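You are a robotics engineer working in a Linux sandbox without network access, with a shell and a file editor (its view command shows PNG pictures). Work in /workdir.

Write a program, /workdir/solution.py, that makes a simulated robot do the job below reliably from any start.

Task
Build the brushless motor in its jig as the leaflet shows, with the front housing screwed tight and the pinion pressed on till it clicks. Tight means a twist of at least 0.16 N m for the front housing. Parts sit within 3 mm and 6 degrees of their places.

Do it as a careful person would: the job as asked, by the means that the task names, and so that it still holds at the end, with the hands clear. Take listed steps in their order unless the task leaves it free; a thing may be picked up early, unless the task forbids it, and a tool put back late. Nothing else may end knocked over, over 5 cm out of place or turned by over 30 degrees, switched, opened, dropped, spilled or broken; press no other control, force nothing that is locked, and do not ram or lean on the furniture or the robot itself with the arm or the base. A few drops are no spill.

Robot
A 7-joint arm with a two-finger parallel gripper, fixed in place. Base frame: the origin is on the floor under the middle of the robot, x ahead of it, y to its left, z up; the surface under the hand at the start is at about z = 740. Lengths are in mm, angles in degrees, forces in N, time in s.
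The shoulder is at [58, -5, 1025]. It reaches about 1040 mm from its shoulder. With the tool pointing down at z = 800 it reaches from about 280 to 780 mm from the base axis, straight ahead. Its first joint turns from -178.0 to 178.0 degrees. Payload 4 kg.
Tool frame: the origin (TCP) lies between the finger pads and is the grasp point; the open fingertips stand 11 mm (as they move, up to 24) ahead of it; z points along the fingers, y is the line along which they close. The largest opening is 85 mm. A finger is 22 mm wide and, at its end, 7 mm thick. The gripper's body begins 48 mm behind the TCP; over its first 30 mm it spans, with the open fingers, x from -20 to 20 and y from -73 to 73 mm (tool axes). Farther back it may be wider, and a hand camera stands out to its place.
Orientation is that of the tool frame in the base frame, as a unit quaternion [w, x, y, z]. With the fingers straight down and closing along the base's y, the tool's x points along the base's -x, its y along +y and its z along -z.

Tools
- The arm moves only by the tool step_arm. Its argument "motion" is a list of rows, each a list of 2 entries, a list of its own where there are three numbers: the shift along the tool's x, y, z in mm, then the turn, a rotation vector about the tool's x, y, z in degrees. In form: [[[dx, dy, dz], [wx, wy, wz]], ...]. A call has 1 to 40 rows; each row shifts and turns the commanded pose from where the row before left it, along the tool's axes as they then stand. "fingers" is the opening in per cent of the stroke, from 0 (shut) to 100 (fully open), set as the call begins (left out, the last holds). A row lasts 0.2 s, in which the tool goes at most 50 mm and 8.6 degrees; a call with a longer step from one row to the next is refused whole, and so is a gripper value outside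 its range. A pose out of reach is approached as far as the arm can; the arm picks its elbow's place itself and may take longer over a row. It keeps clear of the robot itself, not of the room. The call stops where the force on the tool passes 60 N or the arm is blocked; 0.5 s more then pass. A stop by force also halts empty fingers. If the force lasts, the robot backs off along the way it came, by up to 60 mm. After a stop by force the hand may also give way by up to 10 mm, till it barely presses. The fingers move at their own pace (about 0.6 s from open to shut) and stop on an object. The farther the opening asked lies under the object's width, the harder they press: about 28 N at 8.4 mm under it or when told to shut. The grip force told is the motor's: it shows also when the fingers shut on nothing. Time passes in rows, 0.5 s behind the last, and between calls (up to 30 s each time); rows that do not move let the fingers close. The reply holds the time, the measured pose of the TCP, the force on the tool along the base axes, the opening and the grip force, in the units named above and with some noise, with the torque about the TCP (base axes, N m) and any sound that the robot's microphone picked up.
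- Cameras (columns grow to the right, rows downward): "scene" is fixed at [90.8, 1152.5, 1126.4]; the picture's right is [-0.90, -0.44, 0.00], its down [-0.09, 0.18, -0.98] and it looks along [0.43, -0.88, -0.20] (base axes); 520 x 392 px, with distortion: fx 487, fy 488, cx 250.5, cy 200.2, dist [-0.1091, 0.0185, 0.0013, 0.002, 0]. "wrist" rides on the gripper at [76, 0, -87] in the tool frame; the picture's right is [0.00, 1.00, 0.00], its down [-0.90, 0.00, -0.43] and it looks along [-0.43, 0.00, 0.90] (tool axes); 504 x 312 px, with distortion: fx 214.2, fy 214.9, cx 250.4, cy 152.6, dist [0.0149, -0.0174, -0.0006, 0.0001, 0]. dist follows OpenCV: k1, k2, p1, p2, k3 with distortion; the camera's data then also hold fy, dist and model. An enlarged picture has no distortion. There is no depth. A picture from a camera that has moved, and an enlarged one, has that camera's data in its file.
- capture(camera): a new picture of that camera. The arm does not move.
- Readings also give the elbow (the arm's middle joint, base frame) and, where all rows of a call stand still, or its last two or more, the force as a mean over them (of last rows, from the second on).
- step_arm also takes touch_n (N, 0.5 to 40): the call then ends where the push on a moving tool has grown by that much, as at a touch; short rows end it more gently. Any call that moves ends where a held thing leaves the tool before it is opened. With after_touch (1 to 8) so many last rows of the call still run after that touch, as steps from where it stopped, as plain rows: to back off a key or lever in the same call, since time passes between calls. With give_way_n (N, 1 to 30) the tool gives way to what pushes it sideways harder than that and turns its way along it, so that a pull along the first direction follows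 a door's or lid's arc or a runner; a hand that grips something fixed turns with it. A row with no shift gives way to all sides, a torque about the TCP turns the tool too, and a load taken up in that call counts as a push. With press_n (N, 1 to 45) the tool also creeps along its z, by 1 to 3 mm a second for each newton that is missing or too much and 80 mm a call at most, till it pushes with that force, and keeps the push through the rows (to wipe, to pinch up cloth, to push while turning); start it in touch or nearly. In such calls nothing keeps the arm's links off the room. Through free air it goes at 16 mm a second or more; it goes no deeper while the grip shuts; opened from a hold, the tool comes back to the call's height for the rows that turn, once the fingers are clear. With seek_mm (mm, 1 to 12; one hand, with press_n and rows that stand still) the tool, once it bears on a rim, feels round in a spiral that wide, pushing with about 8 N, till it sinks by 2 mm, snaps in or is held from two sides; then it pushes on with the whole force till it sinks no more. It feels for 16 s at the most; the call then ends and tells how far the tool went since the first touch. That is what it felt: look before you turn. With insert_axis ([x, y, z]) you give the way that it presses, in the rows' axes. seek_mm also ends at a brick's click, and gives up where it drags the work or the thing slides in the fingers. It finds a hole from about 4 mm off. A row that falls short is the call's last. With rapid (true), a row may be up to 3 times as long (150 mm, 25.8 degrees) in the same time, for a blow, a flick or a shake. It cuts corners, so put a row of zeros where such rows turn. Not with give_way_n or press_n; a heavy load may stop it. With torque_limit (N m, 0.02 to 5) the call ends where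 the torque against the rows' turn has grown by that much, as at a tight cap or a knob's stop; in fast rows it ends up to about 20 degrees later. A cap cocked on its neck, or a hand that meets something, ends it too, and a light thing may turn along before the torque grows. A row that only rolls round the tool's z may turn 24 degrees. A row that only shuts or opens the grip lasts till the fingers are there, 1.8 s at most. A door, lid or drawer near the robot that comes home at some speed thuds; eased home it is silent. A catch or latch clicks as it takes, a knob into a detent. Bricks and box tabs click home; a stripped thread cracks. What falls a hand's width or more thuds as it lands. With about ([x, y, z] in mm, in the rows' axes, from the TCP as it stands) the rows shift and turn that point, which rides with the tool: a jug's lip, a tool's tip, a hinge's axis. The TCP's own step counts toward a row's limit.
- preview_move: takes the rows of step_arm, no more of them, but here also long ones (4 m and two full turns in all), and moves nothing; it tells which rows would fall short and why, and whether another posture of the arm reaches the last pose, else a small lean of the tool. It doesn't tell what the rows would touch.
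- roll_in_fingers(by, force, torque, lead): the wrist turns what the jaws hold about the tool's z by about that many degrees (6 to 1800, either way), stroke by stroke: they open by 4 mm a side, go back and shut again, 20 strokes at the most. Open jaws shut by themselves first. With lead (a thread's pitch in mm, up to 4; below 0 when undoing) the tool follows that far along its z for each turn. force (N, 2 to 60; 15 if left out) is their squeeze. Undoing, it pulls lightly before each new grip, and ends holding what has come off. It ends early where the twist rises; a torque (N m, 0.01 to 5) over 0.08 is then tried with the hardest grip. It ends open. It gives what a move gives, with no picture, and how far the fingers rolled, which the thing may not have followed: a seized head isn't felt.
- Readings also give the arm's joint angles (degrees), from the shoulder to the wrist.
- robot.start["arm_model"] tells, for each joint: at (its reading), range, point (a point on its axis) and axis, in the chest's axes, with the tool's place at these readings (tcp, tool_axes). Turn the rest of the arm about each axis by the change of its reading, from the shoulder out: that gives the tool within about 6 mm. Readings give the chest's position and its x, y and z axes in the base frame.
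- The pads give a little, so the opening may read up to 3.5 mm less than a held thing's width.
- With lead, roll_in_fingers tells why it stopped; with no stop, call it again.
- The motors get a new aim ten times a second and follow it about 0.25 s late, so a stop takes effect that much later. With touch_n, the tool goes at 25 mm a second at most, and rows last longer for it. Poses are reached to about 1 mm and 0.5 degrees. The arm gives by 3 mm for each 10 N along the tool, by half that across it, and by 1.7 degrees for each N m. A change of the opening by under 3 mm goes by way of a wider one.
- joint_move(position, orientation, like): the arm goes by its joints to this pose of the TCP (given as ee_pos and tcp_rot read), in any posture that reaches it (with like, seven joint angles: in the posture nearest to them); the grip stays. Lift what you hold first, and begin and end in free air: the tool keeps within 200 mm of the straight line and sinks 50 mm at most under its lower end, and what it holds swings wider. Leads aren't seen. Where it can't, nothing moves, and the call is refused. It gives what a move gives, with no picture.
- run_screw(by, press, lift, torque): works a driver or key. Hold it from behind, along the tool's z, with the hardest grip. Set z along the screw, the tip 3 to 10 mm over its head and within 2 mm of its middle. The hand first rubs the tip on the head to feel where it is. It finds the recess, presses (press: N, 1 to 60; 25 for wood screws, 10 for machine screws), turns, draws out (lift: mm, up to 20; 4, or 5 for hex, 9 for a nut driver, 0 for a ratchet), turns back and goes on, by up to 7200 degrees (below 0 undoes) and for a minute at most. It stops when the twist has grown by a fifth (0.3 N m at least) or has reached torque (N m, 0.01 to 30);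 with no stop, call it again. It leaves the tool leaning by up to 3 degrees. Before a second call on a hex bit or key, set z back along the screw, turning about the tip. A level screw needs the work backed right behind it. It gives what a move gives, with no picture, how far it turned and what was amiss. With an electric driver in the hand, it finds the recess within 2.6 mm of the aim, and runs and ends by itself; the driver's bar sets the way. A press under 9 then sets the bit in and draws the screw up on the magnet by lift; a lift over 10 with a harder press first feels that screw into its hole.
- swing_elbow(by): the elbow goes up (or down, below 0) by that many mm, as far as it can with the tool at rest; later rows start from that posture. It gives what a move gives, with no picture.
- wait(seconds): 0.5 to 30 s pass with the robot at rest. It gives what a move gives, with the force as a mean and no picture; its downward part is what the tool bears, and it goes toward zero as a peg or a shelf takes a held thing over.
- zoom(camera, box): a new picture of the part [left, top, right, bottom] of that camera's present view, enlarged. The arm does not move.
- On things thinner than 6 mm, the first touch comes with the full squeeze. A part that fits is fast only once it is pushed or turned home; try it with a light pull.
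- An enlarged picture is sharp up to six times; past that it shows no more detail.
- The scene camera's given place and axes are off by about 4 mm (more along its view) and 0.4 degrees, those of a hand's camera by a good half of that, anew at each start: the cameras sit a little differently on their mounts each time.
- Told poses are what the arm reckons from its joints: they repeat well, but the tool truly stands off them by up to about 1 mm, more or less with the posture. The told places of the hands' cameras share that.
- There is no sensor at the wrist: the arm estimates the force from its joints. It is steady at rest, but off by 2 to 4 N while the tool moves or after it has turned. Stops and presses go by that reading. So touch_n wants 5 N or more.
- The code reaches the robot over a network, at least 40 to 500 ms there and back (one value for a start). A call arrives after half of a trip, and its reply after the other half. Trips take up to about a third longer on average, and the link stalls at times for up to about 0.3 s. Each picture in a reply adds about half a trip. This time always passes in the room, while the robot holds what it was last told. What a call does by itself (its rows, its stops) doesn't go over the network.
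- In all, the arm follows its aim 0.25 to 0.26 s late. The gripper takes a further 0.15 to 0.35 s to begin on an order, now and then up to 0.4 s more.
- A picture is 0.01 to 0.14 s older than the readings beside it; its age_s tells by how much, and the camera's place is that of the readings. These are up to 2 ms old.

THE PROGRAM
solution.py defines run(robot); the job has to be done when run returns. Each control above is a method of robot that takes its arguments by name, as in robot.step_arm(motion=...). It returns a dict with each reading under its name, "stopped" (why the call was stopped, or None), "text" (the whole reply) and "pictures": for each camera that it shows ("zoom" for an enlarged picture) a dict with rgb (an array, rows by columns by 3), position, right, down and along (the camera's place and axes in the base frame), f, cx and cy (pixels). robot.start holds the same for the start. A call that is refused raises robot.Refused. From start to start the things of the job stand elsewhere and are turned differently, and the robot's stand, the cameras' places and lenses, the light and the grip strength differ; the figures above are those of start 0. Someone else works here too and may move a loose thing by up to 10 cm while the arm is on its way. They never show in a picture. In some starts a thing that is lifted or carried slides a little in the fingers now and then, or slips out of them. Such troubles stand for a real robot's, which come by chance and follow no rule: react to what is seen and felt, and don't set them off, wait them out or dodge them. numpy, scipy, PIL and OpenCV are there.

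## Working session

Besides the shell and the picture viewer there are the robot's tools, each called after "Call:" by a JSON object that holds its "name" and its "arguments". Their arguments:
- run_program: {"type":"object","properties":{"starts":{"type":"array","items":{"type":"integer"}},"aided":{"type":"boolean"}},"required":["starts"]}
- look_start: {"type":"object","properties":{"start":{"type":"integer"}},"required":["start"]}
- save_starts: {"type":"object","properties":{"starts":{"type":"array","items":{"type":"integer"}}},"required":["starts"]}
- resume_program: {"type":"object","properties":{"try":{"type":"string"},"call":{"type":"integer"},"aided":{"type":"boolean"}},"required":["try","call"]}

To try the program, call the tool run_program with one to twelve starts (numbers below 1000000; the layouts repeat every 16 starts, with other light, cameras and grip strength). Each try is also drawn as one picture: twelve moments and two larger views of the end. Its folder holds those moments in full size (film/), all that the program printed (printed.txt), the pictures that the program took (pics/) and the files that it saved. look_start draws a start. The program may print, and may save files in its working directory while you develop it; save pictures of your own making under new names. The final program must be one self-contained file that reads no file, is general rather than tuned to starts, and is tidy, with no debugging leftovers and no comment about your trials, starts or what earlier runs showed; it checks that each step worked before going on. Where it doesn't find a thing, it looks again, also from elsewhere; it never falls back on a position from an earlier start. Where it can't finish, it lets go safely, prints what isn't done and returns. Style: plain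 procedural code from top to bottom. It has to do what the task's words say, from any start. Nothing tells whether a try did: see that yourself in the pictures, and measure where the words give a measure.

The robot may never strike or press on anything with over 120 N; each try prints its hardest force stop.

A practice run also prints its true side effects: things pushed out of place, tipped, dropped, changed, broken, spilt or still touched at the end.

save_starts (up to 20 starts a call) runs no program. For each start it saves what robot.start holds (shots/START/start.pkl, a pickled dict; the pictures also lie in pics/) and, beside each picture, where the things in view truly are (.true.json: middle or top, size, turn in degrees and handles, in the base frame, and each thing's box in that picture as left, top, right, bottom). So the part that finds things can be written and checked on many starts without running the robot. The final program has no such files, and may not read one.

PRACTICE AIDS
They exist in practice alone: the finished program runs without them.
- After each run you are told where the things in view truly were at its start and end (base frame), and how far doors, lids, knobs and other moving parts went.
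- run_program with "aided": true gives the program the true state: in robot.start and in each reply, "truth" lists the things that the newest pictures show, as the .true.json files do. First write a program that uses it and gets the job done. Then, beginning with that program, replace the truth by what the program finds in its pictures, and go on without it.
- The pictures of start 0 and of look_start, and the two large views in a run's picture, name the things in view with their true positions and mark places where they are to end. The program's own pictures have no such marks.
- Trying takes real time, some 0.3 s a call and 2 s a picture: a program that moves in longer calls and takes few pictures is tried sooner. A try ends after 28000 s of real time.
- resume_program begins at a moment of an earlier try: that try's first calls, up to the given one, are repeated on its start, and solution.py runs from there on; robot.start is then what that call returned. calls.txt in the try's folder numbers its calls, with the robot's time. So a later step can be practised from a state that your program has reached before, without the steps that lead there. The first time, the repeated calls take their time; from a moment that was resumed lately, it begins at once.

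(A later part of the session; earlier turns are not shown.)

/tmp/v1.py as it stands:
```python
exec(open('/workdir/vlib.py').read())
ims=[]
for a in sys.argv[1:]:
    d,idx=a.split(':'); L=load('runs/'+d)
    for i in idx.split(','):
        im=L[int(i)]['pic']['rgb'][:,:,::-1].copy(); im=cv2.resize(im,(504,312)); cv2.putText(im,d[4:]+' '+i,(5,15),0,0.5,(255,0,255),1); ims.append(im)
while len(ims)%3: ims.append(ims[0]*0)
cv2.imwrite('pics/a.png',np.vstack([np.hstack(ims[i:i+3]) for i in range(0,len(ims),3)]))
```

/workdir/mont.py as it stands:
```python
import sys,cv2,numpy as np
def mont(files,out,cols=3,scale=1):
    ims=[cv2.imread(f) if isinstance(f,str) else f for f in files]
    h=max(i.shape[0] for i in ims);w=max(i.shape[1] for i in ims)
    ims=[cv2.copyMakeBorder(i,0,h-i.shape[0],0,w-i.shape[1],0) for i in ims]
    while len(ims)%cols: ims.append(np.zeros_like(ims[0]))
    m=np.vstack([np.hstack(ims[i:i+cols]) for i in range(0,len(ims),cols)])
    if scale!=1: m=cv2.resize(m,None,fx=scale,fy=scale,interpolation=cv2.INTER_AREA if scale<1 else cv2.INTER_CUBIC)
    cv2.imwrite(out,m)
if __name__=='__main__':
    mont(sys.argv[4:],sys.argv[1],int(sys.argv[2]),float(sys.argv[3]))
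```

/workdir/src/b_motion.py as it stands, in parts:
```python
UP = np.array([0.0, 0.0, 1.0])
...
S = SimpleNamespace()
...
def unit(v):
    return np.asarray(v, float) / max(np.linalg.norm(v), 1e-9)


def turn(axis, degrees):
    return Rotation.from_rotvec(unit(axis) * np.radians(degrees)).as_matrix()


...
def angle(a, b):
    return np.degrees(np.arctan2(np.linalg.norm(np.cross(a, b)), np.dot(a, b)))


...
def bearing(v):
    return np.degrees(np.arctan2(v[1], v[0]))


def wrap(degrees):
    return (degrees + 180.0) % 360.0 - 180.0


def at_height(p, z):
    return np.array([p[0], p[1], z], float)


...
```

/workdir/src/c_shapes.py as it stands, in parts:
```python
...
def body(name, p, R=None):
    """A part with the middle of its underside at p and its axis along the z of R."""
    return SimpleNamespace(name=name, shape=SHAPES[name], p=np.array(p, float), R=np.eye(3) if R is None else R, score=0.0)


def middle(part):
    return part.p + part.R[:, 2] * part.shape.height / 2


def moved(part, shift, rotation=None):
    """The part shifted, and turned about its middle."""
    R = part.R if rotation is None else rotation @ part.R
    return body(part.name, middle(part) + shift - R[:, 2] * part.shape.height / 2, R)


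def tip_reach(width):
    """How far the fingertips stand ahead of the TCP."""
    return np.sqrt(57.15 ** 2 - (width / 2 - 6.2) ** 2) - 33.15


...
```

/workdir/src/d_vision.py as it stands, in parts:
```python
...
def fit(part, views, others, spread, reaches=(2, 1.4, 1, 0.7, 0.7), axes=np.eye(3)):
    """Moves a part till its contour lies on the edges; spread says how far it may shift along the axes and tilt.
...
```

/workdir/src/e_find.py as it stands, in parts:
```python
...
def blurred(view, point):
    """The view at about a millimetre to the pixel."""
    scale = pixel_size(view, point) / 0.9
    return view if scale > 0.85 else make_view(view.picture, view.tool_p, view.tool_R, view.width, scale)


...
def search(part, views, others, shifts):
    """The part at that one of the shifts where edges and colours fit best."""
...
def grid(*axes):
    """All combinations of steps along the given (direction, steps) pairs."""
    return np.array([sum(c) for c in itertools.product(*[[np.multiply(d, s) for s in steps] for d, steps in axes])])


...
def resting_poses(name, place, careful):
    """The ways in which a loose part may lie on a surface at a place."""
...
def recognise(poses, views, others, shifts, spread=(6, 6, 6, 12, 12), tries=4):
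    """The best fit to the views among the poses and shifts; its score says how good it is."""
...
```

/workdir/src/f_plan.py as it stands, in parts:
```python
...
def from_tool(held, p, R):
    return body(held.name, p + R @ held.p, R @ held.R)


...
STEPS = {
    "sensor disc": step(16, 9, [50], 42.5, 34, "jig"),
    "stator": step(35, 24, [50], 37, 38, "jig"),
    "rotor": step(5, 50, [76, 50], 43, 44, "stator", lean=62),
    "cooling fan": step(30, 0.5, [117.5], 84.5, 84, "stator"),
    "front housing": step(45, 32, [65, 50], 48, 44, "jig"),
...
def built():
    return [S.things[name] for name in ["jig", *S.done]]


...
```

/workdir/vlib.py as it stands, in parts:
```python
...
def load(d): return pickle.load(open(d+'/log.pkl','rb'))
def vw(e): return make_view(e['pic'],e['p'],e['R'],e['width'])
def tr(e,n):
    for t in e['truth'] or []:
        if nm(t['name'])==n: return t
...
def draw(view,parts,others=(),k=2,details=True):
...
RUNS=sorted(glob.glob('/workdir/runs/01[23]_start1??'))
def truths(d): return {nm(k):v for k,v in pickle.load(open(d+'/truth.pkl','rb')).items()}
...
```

View /workdir/pics/a.png

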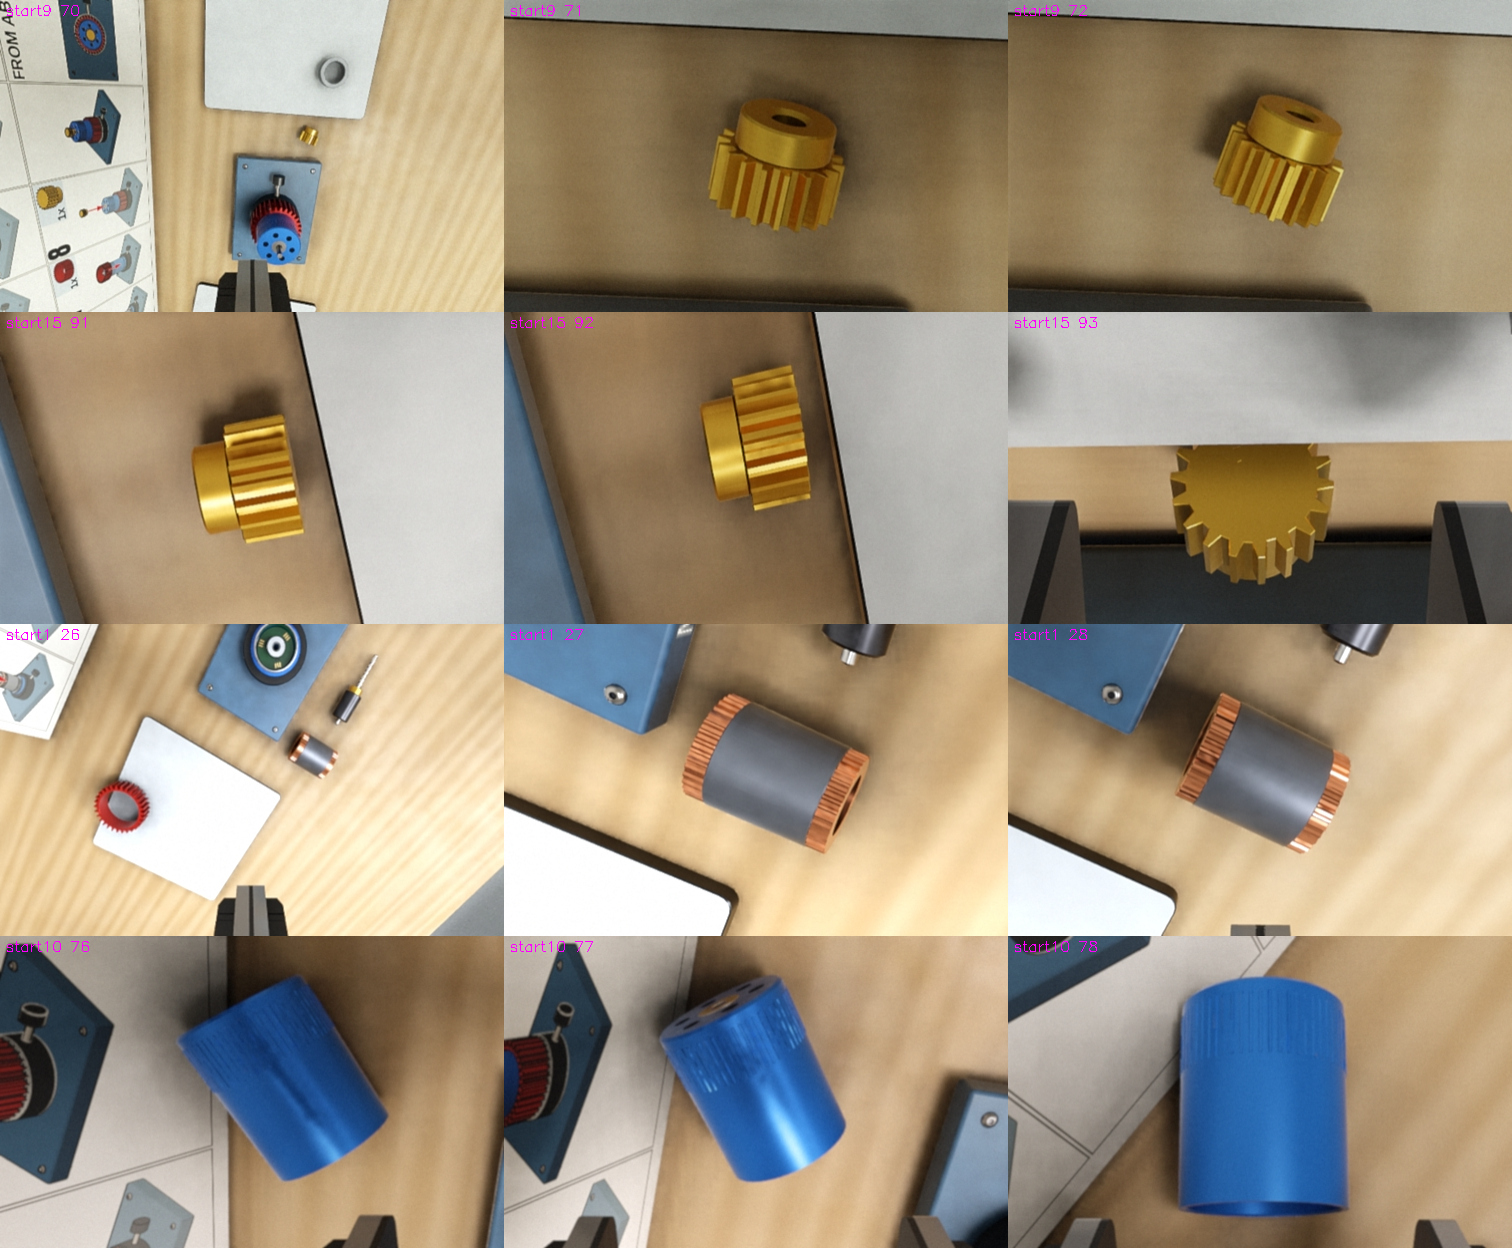

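```bash
cd /workdir && cat > /tmp/r1.py <<'E'
exec(open('/workdir/vlib.py').read())
def restore(e):
    S.mount=e['mount']; S.things={k:body(k,*v) for k,v in e['things'].items()}; S.done=e['done']
ims=[]
for d,i,name in [('016_start9',71,'pinion'),('016_start15',95,'pinion'),('016_start10',76,'front housing'),('016_start1',27,'stator')]:
    L=load('runs/'+d); restore(L[i]); views=[vw(L[i]),vw(L[i+1])]; t=tr(L[i],name); print(t)
    steps=np.arange(-15,16,1.5); shifts=grid(([1,0,0],steps),([0,1,0],steps),(UP,[-8,-4,0,4,9]))
    foot=at_height(t['centre'],740)+[3,0,0]
    poses=resting_poses(name,foot+8*UP,True)
    rough=[blurred(v,middle(poses[0])) for v in views]
    ranked=sorted((search(p,rough,built(),shifts) for p in poses),key=lambda p:-p.score)
    for p in ranked[:8]:
        q=fit(p,rough,built(),(6,6,6,12,12),(3.5,2.5,1.8)); r=fit(q,views,built(),(6,6,6,12,12))
        print(' ',*['%s t%.0f b%.0f s%.2f |'%((middle(x)-t['centre']).round(1),angle(x.R[:,2],UP),bearing(x.R[:,2]),x.score) for x in (p,q,r)])
    part=recognise(poses,views,built(),shifts,tries=6)
    ims.append(np.hstack([cv2.resize(draw(v,[part]),(756,468)) for v in views]))
cv2.imwrite('pics/a.png',np.vstack(ims))
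E
rm -f pics/a.png; OMP_NUM_THREADS=1 python /tmp/r1.py
```

```text
{'name': 'brass pinion', 'centre': [563.0, 21.0, 750.0], 'size': [20.0, 20.0, 16.0], 'yaw': 162.0, 'tilt': 90, 'foot_top_z': [737.0, 763.0]}
  [ 1.5  0.  -0. ] t17 b135 s0.41 | [ 2.8  0.6 -2.4] t16 b151 s0.40 | [ 3.1  1.4 -3.6] t19 b159 s0.23 |
  [ 1.5  1.5 -2. ] t0 b0 s0.40 | [ 1.1  1.7 -3.2] t2 b21 s0.46 | [ 0.9  1.8 -2.8] t3 b-13 s0.24 |
  [1.5 0.  0. ] t90 b-105 s0.39 | [ 1.2  0.8 -0.5] t95 b-105 s0.42 | [ 0.7  0.7 -0.4] t93 b-107 s0.29 |
  [ 1.5 -1.5 -0. ] t17 b90 s0.38 | [ 1.7 -0.8 -1.7] t13 b108 s0.40 | [ 1.3 -0.4 -0.5] t9 b92 s0.21 |
  [ 0.  0. -0.] t17 b-0 s0.38 | [-0.   0.1 -1.2] t12 b15 s0.40 | [ 0.2  0.3 -0.2] t10 b8 s0.28 |
  [ 0.   1.5 -0. ] t17 b-45 s0.37 | [-0.2  2.1 -1.6] t15 b-30 s0.44 | [ 0.1  1.8 -2.3] t10 b-22 s0.23 |
  [ 1.5  1.5 -0. ] t17 b180 s0.37 | [ 2.3  1.6 -2.3] t12 b168 s0.40 | [ 2.2  1.6 -3.7] t13 b163 s0.25 |
  [ 1.5  1.5 -0. ] t17 b-135 s0.37 | [ 2.3  2.8 -3.5] t12 b-129 s0.40 | [ 2.2  3.5 -3.7] t15 b-116 s0.21 |
{'name': 'brass pinion', 'centre': [633.0, -135.0, 750.0], 'size': [20.0, 20.0, 16.0], 'yaw': -2.0, 'tilt': 90, 'foot_top_z': [736.0, 764.0]}
  [0. 0. 0.] t90 b-90 s0.35 | [-0.5 -0.2 -1.2] t94 b-90 s0.56 | [-0.5 -0.2 -1.7] t90 b-92 s0.56 |
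  [ 0.  -7.5  4. ] t90 b90 s0.35 | [ 0.  -7.3  3.4] t85 b89 s0.52 | [ 0.2 -7.1  3.5] t84 b90 s0.41 |
  [ 0. -3. -0.] t17 b135 s0.35 | [-0.3 -2.5 -0.3] t17 b121 s0.40 | [-0.3 -3.2 -1.1] t21 b108 s0.25 |
  [-1.5 -1.5 -0. ] t17 b-0 s0.33 | [-0.7 -0.9 -3.4] t12 b30 s0.43 | [-0.6 -1.3 -2.3] t10 b41 s0.21 |
  [-1.5  0.  -0. ] t17 b-45 s0.33 | [-1.1  0.2 -3. ] t13 b-41 s0.37 | [-0.9  0.8 -3. ] t13 b-44 s0.23 |
  [-1.5 -1.5 -2. ] t0 b0 s0.33 | [-0.9 -1.2 -1.7] t1 b-110 s0.33 | [-0.7 -1.7 -1.7] t4 b-170 s0.19 |
  [ 0. -3. -0.] t17 b90 s0.32 | [ 0.  -3.5 -1.6] t22 b93 s0.38 | [-0.2 -3.7 -0.6] t22 b91 s0.24 |
  [ 1.5  0.  -0. ] t17 b-90 s0.32 | [ 1.  -0.7  2.1] t15 b-69 s0.31 | [ 0.7 -0.3  0.9] t18 b-67 s0.15 |
{'name': 'front housing', 'centre': [722.0, 107.0, 762.0], 'size': [45.0, 45.0, 56.0], 'yaw': 35.0, 'tilt': 90, 'foot_top_z': [734.0, 791.0]}
  [0.  0.  0.5] t90 b120 s0.53 | [0.8 0.2 1.4] t90 b125 s0.69 | [ 0.7 -0.3  2.5] t90 b125 s0.57 |
  [3.  1.5 0.5] t90 b-60 s0.46 | [1.2 0.4 0.6] t90 b-55 s0.64 | [1.1 0.1 1. ] t90 b-55 s0.56 |
  [ 0.  -1.5  0.5] t90 b-45 s0.38 | [ 0.8 -0.   0.9] t90 b-54 s0.60 | [1.1 0.1 0.8] t90 b-55 s0.55 |
  [0.  0.  0.5] t90 b135 s0.37 | [0.6 0.  1.5] t90 b126 s0.68 | [ 0.7 -0.3  2.5] t90 b125 s0.57 |
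  [ 1.5 -3.   4.5] t90 b-75 s0.29 | [ 1.7 -2.8  6.2] t89 b-73 s0.25 | [ 2.  -2.5  6.2] t90 b-73 s0.14 |
  [3.  0.  0.5] t90 b105 s0.26 | [ 1.9 -0.5  4.3] t87 b107 s0.22 | [ 2.2 -0.5  4.7] t87 b107 s0.14 |
  [ 9.  -3.  12.5] t90 b-150 s0.22 | [ 8.8 -2.  11.8] t91 b-146 s0.24 | [ 8.9 -2.  11.6] t91 b-146 s0.24 |
  [-3.  -4.5  0.5] t90 b150 s0.22 | [-3.7 -3.9  1.8] t88 b147 s0.19 | [-3.6 -3.5  2.2] t88 b147 s0.13 |
{'name': 'stator', 'centre': [504.0, 232.0, 758.0], 'size': [35.0, 35.0, 44.0], 'yaw': 91.0, 'tilt': 90, 'foot_top_z': [733.0, 782.0]}
  [-1.5  0.  -0.6] t90 b-0 s0.43 | [-0.5  0.1 -1.3] t91 b1 s0.64 | [-0.2  0.1 -1.2] t90 b1 s0.60 |
  [-1.5  0.  -0.6] t90 b180 s0.42 | [-0.5  0.1 -1.4] t89 b-179 s0.65 | [-0.2  0.1 -1.3] t90 b-179 s0.60 |
  [ 0.  -3.  -0.6] t90 b15 s0.27 | [ 0.1 -2.6  0. ] t88 b8 s0.37 | [ 0.2 -1.8 -0.8] t88 b5 s0.31 |
  [ 0.  -4.5  3.4] t90 b-165 s0.26 | [-0.1 -3.2  0.8] t90 b-171 s0.34 | [-0.1 -2.4  0. ] t90 b-174 s0.28 |
  [ 0.  -3.  -0.6] t90 b165 s0.25 | [-1.  -3.5 -0.3] t86 b171 s0.29 | [-0.9 -3.3  0. ] t87 b173 s0.23 |
  [ 0.  -3.  -0.6] t90 b-15 s0.25 | [-1.  -3.1 -0.5] t94 b-8 s0.30 | [-0.8 -2.9 -0.6] t93 b-7 s0.24 |
  [ 0.  -7.5  3.4] t90 b-150 s0.15 | [ 0.2 -7.2  3.6] t90 b-151 s0.21 | [ 0.4 -6.7  3.2] t91 b-151 s0.15 |
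  [ 0.  -7.5  3.4] t90 b30 s0.15 | [ 0.5 -6.9  2.9] t88 b27 s0.21 | [ 0.9 -6.6  1.5] t87 b27 s0.14 |
```

View /workdir/pics/a.png

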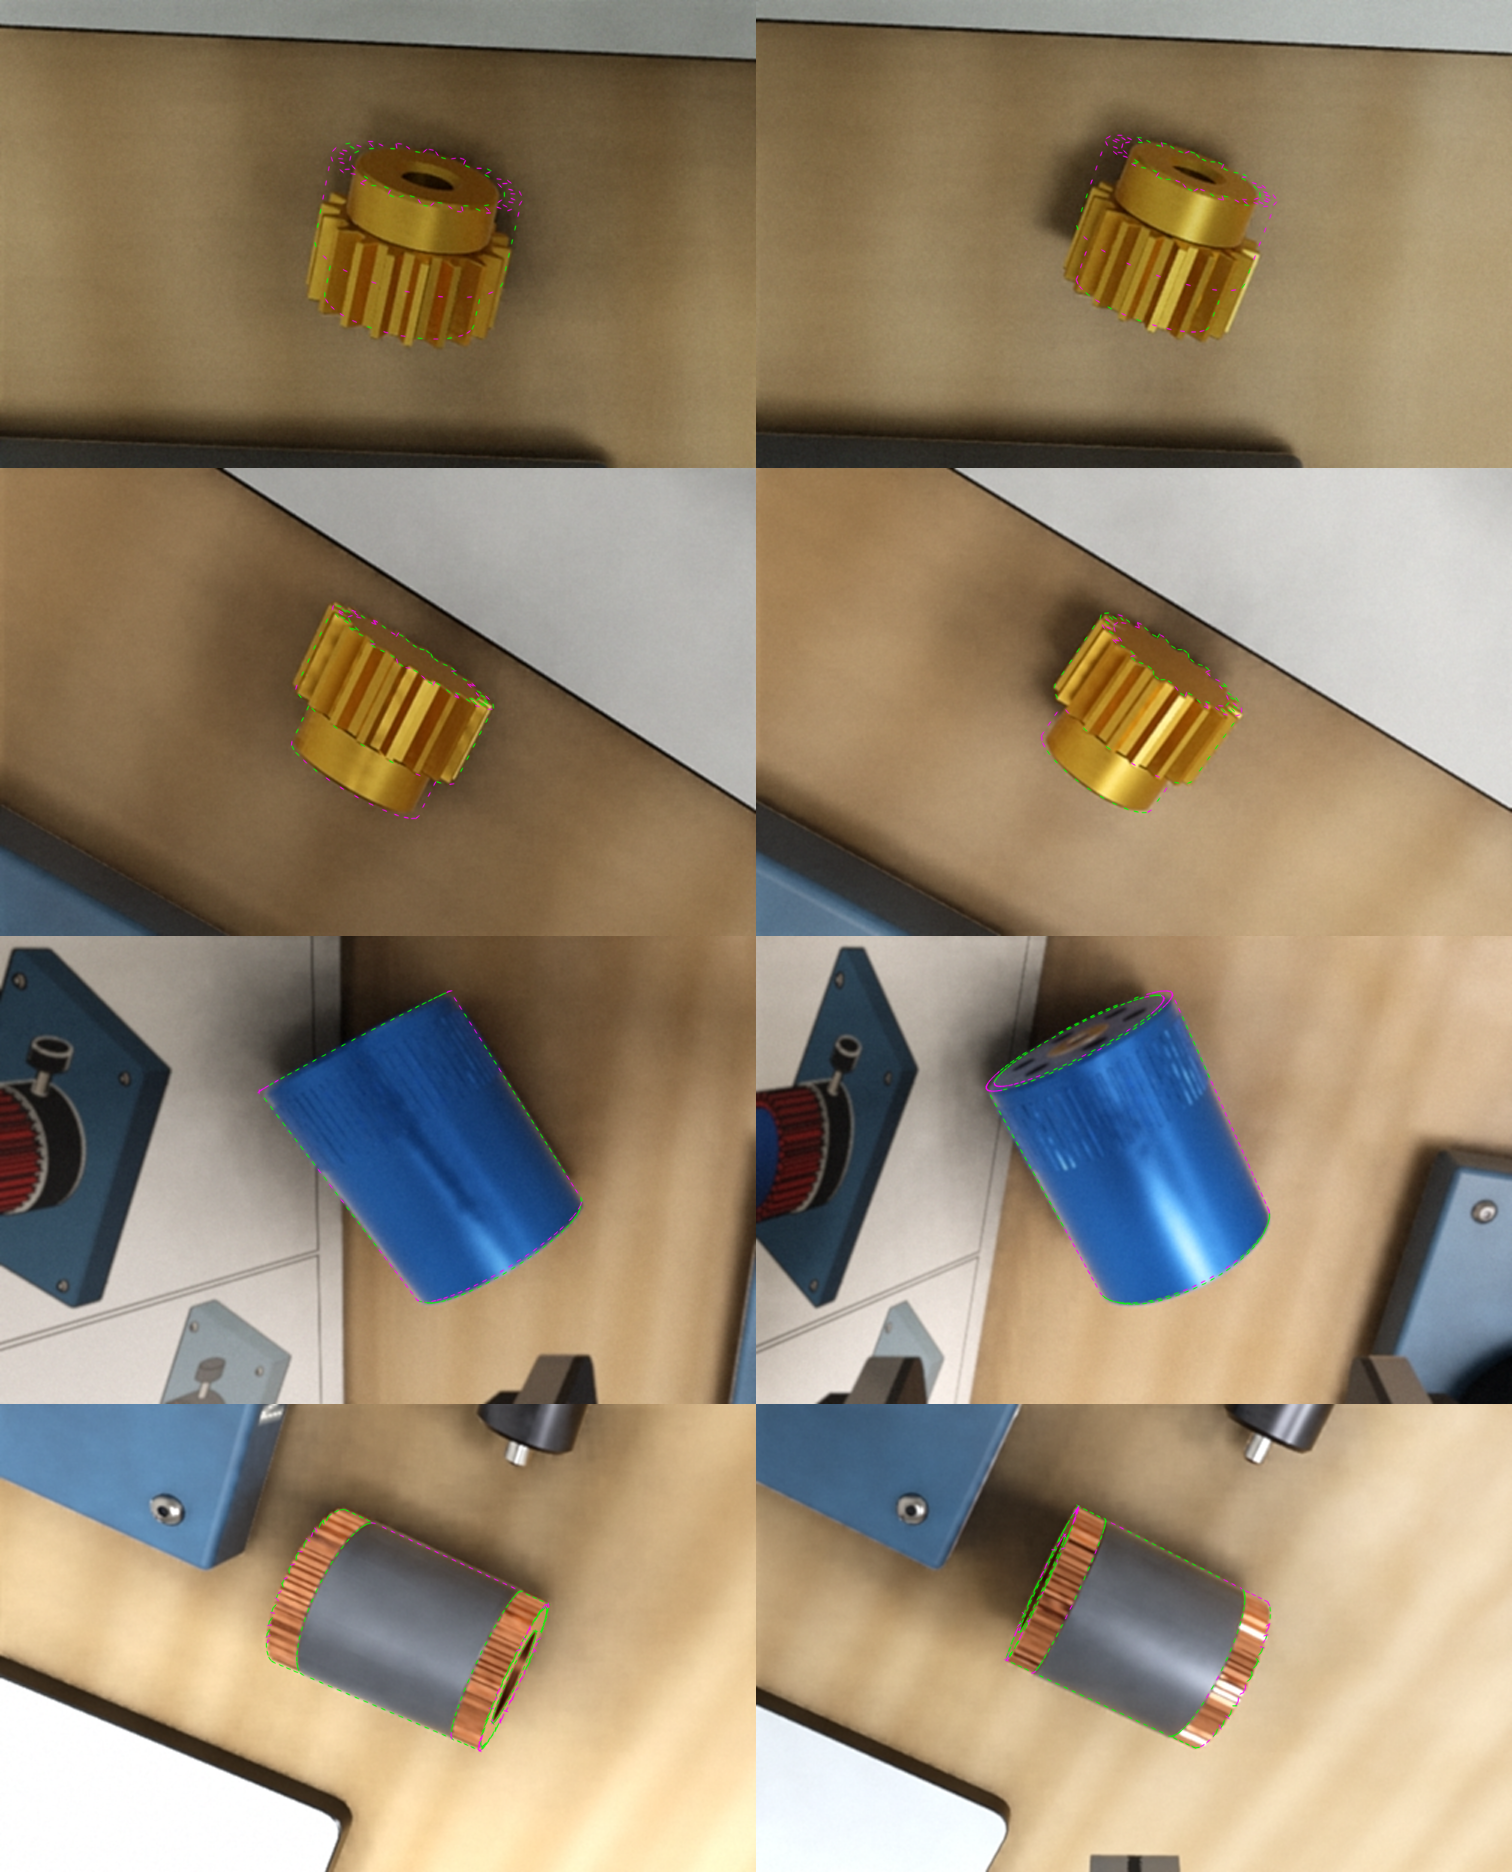

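```bash
cd /workdir && cat >> vlib.py <<'E'
def restore(e):
    S.mount=e['mount']; S.things={k:body(k,*v) for k,v in e['things'].items()}; S.done=list(e['done']); S.p,S.R,S.width=e['p'],e['R'],e['width']
    S.held=e['held'] and body(*e['held'])
E
cat > /tmp/r2.py <<'E'
exec(open('/workdir/vlib.py').read())
ims=[]
for d in sorted(glob.glob('runs/016_*')):
    L=load(d)
    for i,e in enumerate(L):
        if e['held'] and e['held'][0]=='rotor':
            restore(e); view=vw(e); part=from_tool(S.held,S.p,S.R); t=tr(e,'rotor')
            ray, side = unit(middle(part) - view.eye), S.R[:, 1]
            across = np.cross(side, ray)
            seen = fit(part, [view], (), (2, 1, 0.05, 0.4, 0.4), axes=np.array([across, side, ray]).T)
            swings = (0, -4, 4) if angle(S.R[:, 2], -UP) < 20 else (0, -4, 4, -9, 9, -16, 16, -25, 25)
            pads = S.p + (tip_reach(S.width) - 9) * S.R[:, 2] - middle(part)
            poses = [moved(part, pads - turn(side, a) @ pads - drop * UP, turn(side, a)) for drop in range(1, 22, 4) for a in swings]
            shifts = grid((UP, np.arange(-2, 2.1, 0.8)), (side, [-0.7, 0, 0.7]))
            slid = recognise(poses, [view], (), shifts, (0.5, 0.5, 2, 1.5, 1.5))
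            print(d[5:],i,*['%s t%.1f s%.2f |'%((middle(x)-t['centre']).round(1),angle(x.R[:,2],UP),x.score) for x in (seen,slid)],round((middle(seen) - middle(part)) @ across,1),t['tilt'])
            if d.endswith('t10') and len(ims)<2 or d.endswith('t11') and len(ims)<4: ims+=[cv2.resize(draw(view,[x]),(756,468)) for x in (seen,slid)]
cv2.imwrite('pics/a.png',np.vstack([np.hstack(ims[i:i+2]) for i in range(0,len(ims),2)]))
for d in RUNS:
    T=truths(d); j=T['jig']; R=turn(UP,j['yaw']+90)
    print(d[-3:],[(k[:8],((np.array(v['centre'])-j['centre'])@R)[:2].round().tolist(),round(wrap(v['yaw']-j['yaw']))) for k,v in T.items() if k not in STEPS and k!='jig'])
E
rm -f pics/a.png; OMP_NUM_THREADS=1 python /tmp/r2.py
```

```text
016_start10 32 [-0.1  1.1 -1.1] t0.2 s0.37 | [-0.4  2.1 -9.3] t5.1 s0.44 | -0.4 0
016_start10 33 [ 0.4  1.8 -9. ] t4.5 s0.19 | [  0.    4.7 -20.9] t9.4 s0.22 | 0.4 0
016_start10 34 [-0.7  1.6 -9.5] t0.3 s0.47 | [-0.7  1.8 -9.8] t0.2 s0.48 | 0.5 4
016_start11 29 [ 0.2  0.  -0.6] t0.2 s0.52 | [ 0.3 -0.3 -1.4] t0.4 s0.53 | 0.2 0
016_start13 47 [1.4 0.3 0.1] t0.2 s0.64 | [1.7 0.6 0. ] t0.4 s0.66 | 0.4 0
016_start14 36 [-0.6  0.1  0.4] t0.3 s0.44 | [-0.5 -0.3  1. ] t0.8 s0.45 | -0.5 0
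016_start15 38 [ 0.   0.1 -0.1] t0.1 s0.47 | [ 0.1  0.2 -0.8] t0.2 s0.48 | -0.1 0
016_start19 33 [-0.   0.2  0.7] t0.1 s0.53 | [ 0.2 -1.7  0.2] t2.6 s0.57 | -0.1 0
016_start26 36 [ 0.8 -0.2  0.9] t0.2 s0.58 | [ 0.6 -0.3  0.1] t0.9 s0.59 | -0.0 0
016_start29 29 [-0.5 -0.3 -1.2] t0.1 s0.49 | [-0.4 -0.1 -0.9] t0.4 s0.55 | -0.0 0
016_start3 36 [-0.1  0.3 -0.1] t0.3 s0.54 | [-0.1 -0.1 -0.2] t0.6 s0.55 | 0.2 1
016_start8 29 [ 0.2 -0.3 -0.5] t0.1 s0.32 | [ -0.4  -2.2 -15.5] t5.2 s0.35 | -0.0 0
016_start8 34 [ 0.4 -0.2 -0.9] t0.4 s0.48 | [ 0.1 -1.  -7.6] t4.5 s0.49 | -0.3 0
016_start9 32 [ 0.1 -0.9 -0. ] t0.2 s0.46 | [ 0.1 -0.6  0.3] t0.5 s0.47 | -0.3 0
100 [('stator b', [17.0, 217.0], 2), ('rotor bo', [-1.0, -230.0], 3), ('motor le', [263.0, 17.0], 1)]
101 [('stator b', [32.0, 209.0], 3), ('motor le', [268.0, -4.0], 0), ('rotor bo', [0.0, -210.0], 0)]Traceback (most recent call last):
  File "/tmp/r2.py", line 21, in <module>
    print(d[-3:],[(k[:8],((np.array(v['centre'])-j['centre'])@R)[:2].round().tolist(),round(wrap(v['yaw']-j['yaw']))) for k,v in T.items() if k not in STEPS and k!='jig'])
                                                                                                 ~^^^^^^^
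KeyError: 'yaw'
```

View /workdir/pics/a.png

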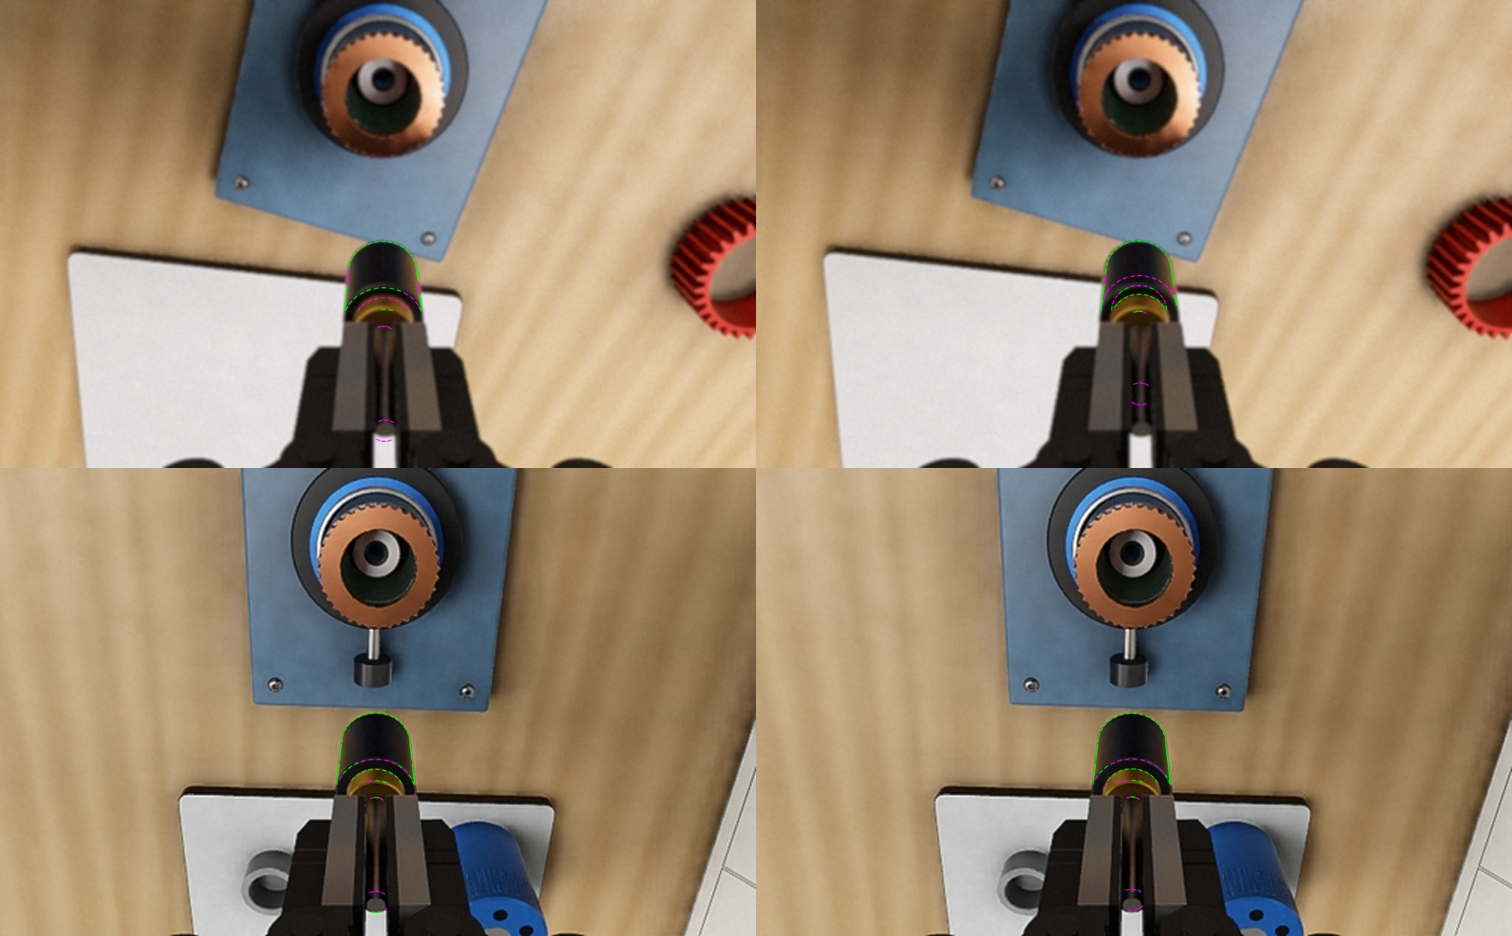

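```bash
cd /workdir && cat > /tmp/r3.py <<'E'
exec(open('/workdir/vlib.py').read())
for d in RUNS:
    T=truths(d); j=T['jig']; R=turn(UP,j['yaw']+90)
    print(d[-3:],j['centre'][:2],sorted((k[:8],((np.array(v['centre'])-j['centre'])@R)[:2].round().tolist(),round(wrap(v.get('yaw',j['yaw'])-j['yaw']))) for k,v in T.items() if k not in STEPS and k!='jig'))
print([v for k,v in T.items() if k not in STEPS])
E
python /tmp/r3.py; rm -f pics/a.png; python /tmp/v1.py 016_start9:1,2,3,4,5,6 016_start1:1,2,3,4,5,6
```

```text
100 [595.0, 220.0] [('motor le', [263.0, 17.0], 1), ('rotor bo', [-1.0, -230.0], 3), ('stator b', [17.0, 217.0], 2)]
101 [595.0, -80.0] [('motor le', [268.0, -4.0], 0), ('rotor bo', [0.0, -210.0], 0), ('stator b', [32.0, 209.0], 3)]
102 [595.0, 120.0] [('motor le', [253.0, 85.0], 2), ('orange t', [-61.0, -855.0], 0), ('rotor bo', [-18.0, -196.0], 8), ('stator b', [0.0, 210.0], 0), ('towel tr', [-270.0, -815.0], 0)]
103 [595.0, 70.0] [('motor le', [264.0, -63.0], -1), ('rotor bo', [-21.0, -219.0], 1), ('stator b', [32.0, 205.0], 7)]
104 [645.0, 120.0] [('motor le', [270.0, 68.0], 1), ('rotor bo', [-9.0, -220.0], 19), ('stator b', [8.0, 202.0], 6), ('towel tr', [-270.0, -815.0], 0)]
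105 [595.0, 120.0] [('motor le', [251.0, -19.0], -1), ('orange t', [-61.0, -855.0], 0), ('rotor bo', [0.0, -210.0], 0), ('stator b', [22.0, 222.0], -9)]
106 [595.0, 170.0] [('motor le', [256.0, 10.0], -3), ('orange t', [-60.0, -854.0], 0), ('rotor bo', [-4.0, -254.0], 3), ('stator b', [4.0, 191.0], 10)]
107 [645.0, 20.0] [('motor le', [269.0, -30.0], 0), ('rotor bo', [0.0, -210.0], 0), ('stator b', [0.0, 210.0], 0), ('towel tr', [-270.0, -815.0], 0)]
108 [595.0, 170.0] [('motor le', [261.0, 1.0], -1), ('orange t', [-61.0, -855.0], 0), ('rotor bo', [-23.0, -195.0], -9), ('stator b', [26.0, 226.0], 8)]
109 [435.0, -477.0] [('motor le', [264.0, -16.0], 0), ('rotor bo', [6.0, -243.0], 4), ('stator b', [2.0, 210.0], 1)]
110 [695.0, 120.0] [('motor le', [266.0, 65.0], -3), ('rotor bo', [-12.0, -212.0], 2), ('stator b', [34.0, 196.0], 7), ('towel tr', [-270.0, -815.0], 0)]
111 [645.0, -30.0] [('motor le', [257.0, 0.0], -1), ('rotor bo', [-6.0, -209.0], 0), ('stator b', [16.0, 227.0], -5)]
112 [695.0, 120.0] [('motor le', [258.0, 26.0], 5), ('rotor bo', [-13.0, -238.0], -10), ('stator b', [0.0, 210.0], 0), ('towel tr', [-270.0, -815.0], 0)]
113 [595.0, 170.0] [('motor le', [252.0, -17.0], -5), ('orange t', [-60.0, -854.0], 0), ('rotor bo', [-22.0, -185.0], 0), ('stator b', [0.0, 210.0], 0)]
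114 [645.0, 170.0] [('motor le', [270.0, -28.0], 2), ('orange t', [-60.0, -854.0], 0), ('rotor bo', [0.0, -210.0], 0), ('stator b', [0.0, 210.0], 0), ('towel tr', [-270.0, -815.0], 0)]
115 [595.0, 70.0] [('motor le', [255.0, 2.0], 2), ('rotor bo', [-2.0, -238.0], 11), ('stator b', [0.0, 210.0], 0), ('towel tr', [-270.0, -815.0], 0)]
[{'name': 'rotor board', 'centre': [593.0, -168.0, 751.0], 'size': [180.0, 180.0, 23.0], 'yaw': -79.0, 'tilt': 0, 'foot_top_z': [740.0, 763.0]}, {'name': 'motor jig', 'centre': [595.0, 70.0, 765.0], 'size': [140.0, 100.0, 51.0], 'yaw': -90.0, 'tilt': 0, 'foot_top_z': [740.0, 791.0]}, {'name': 'towel tray', 'centre': [325.0, -745.0, 755.0], 'size': [220.0, 200.0, 30.0], 'yaw': -90.0, 'tilt': 0, 'foot_top_z': [740.0, 770.0]}, {'name': 'motor leaflet', 'centre': [850.0, 72.0, 873.0], 'size': [420.0, 193.0, 265.0], 'yaw': -88.0, 'tilt': 0, 'foot_top_z': [740.0, 1005.0]}, {'name': 'stator board', 'centre': [595.0, 280.0, 744.0], 'size': [180.0, 180.0, 8.0], 'yaw': -90.0, 'tilt': 0, 'foot_top_z': [740.0, 748.0]}]
```

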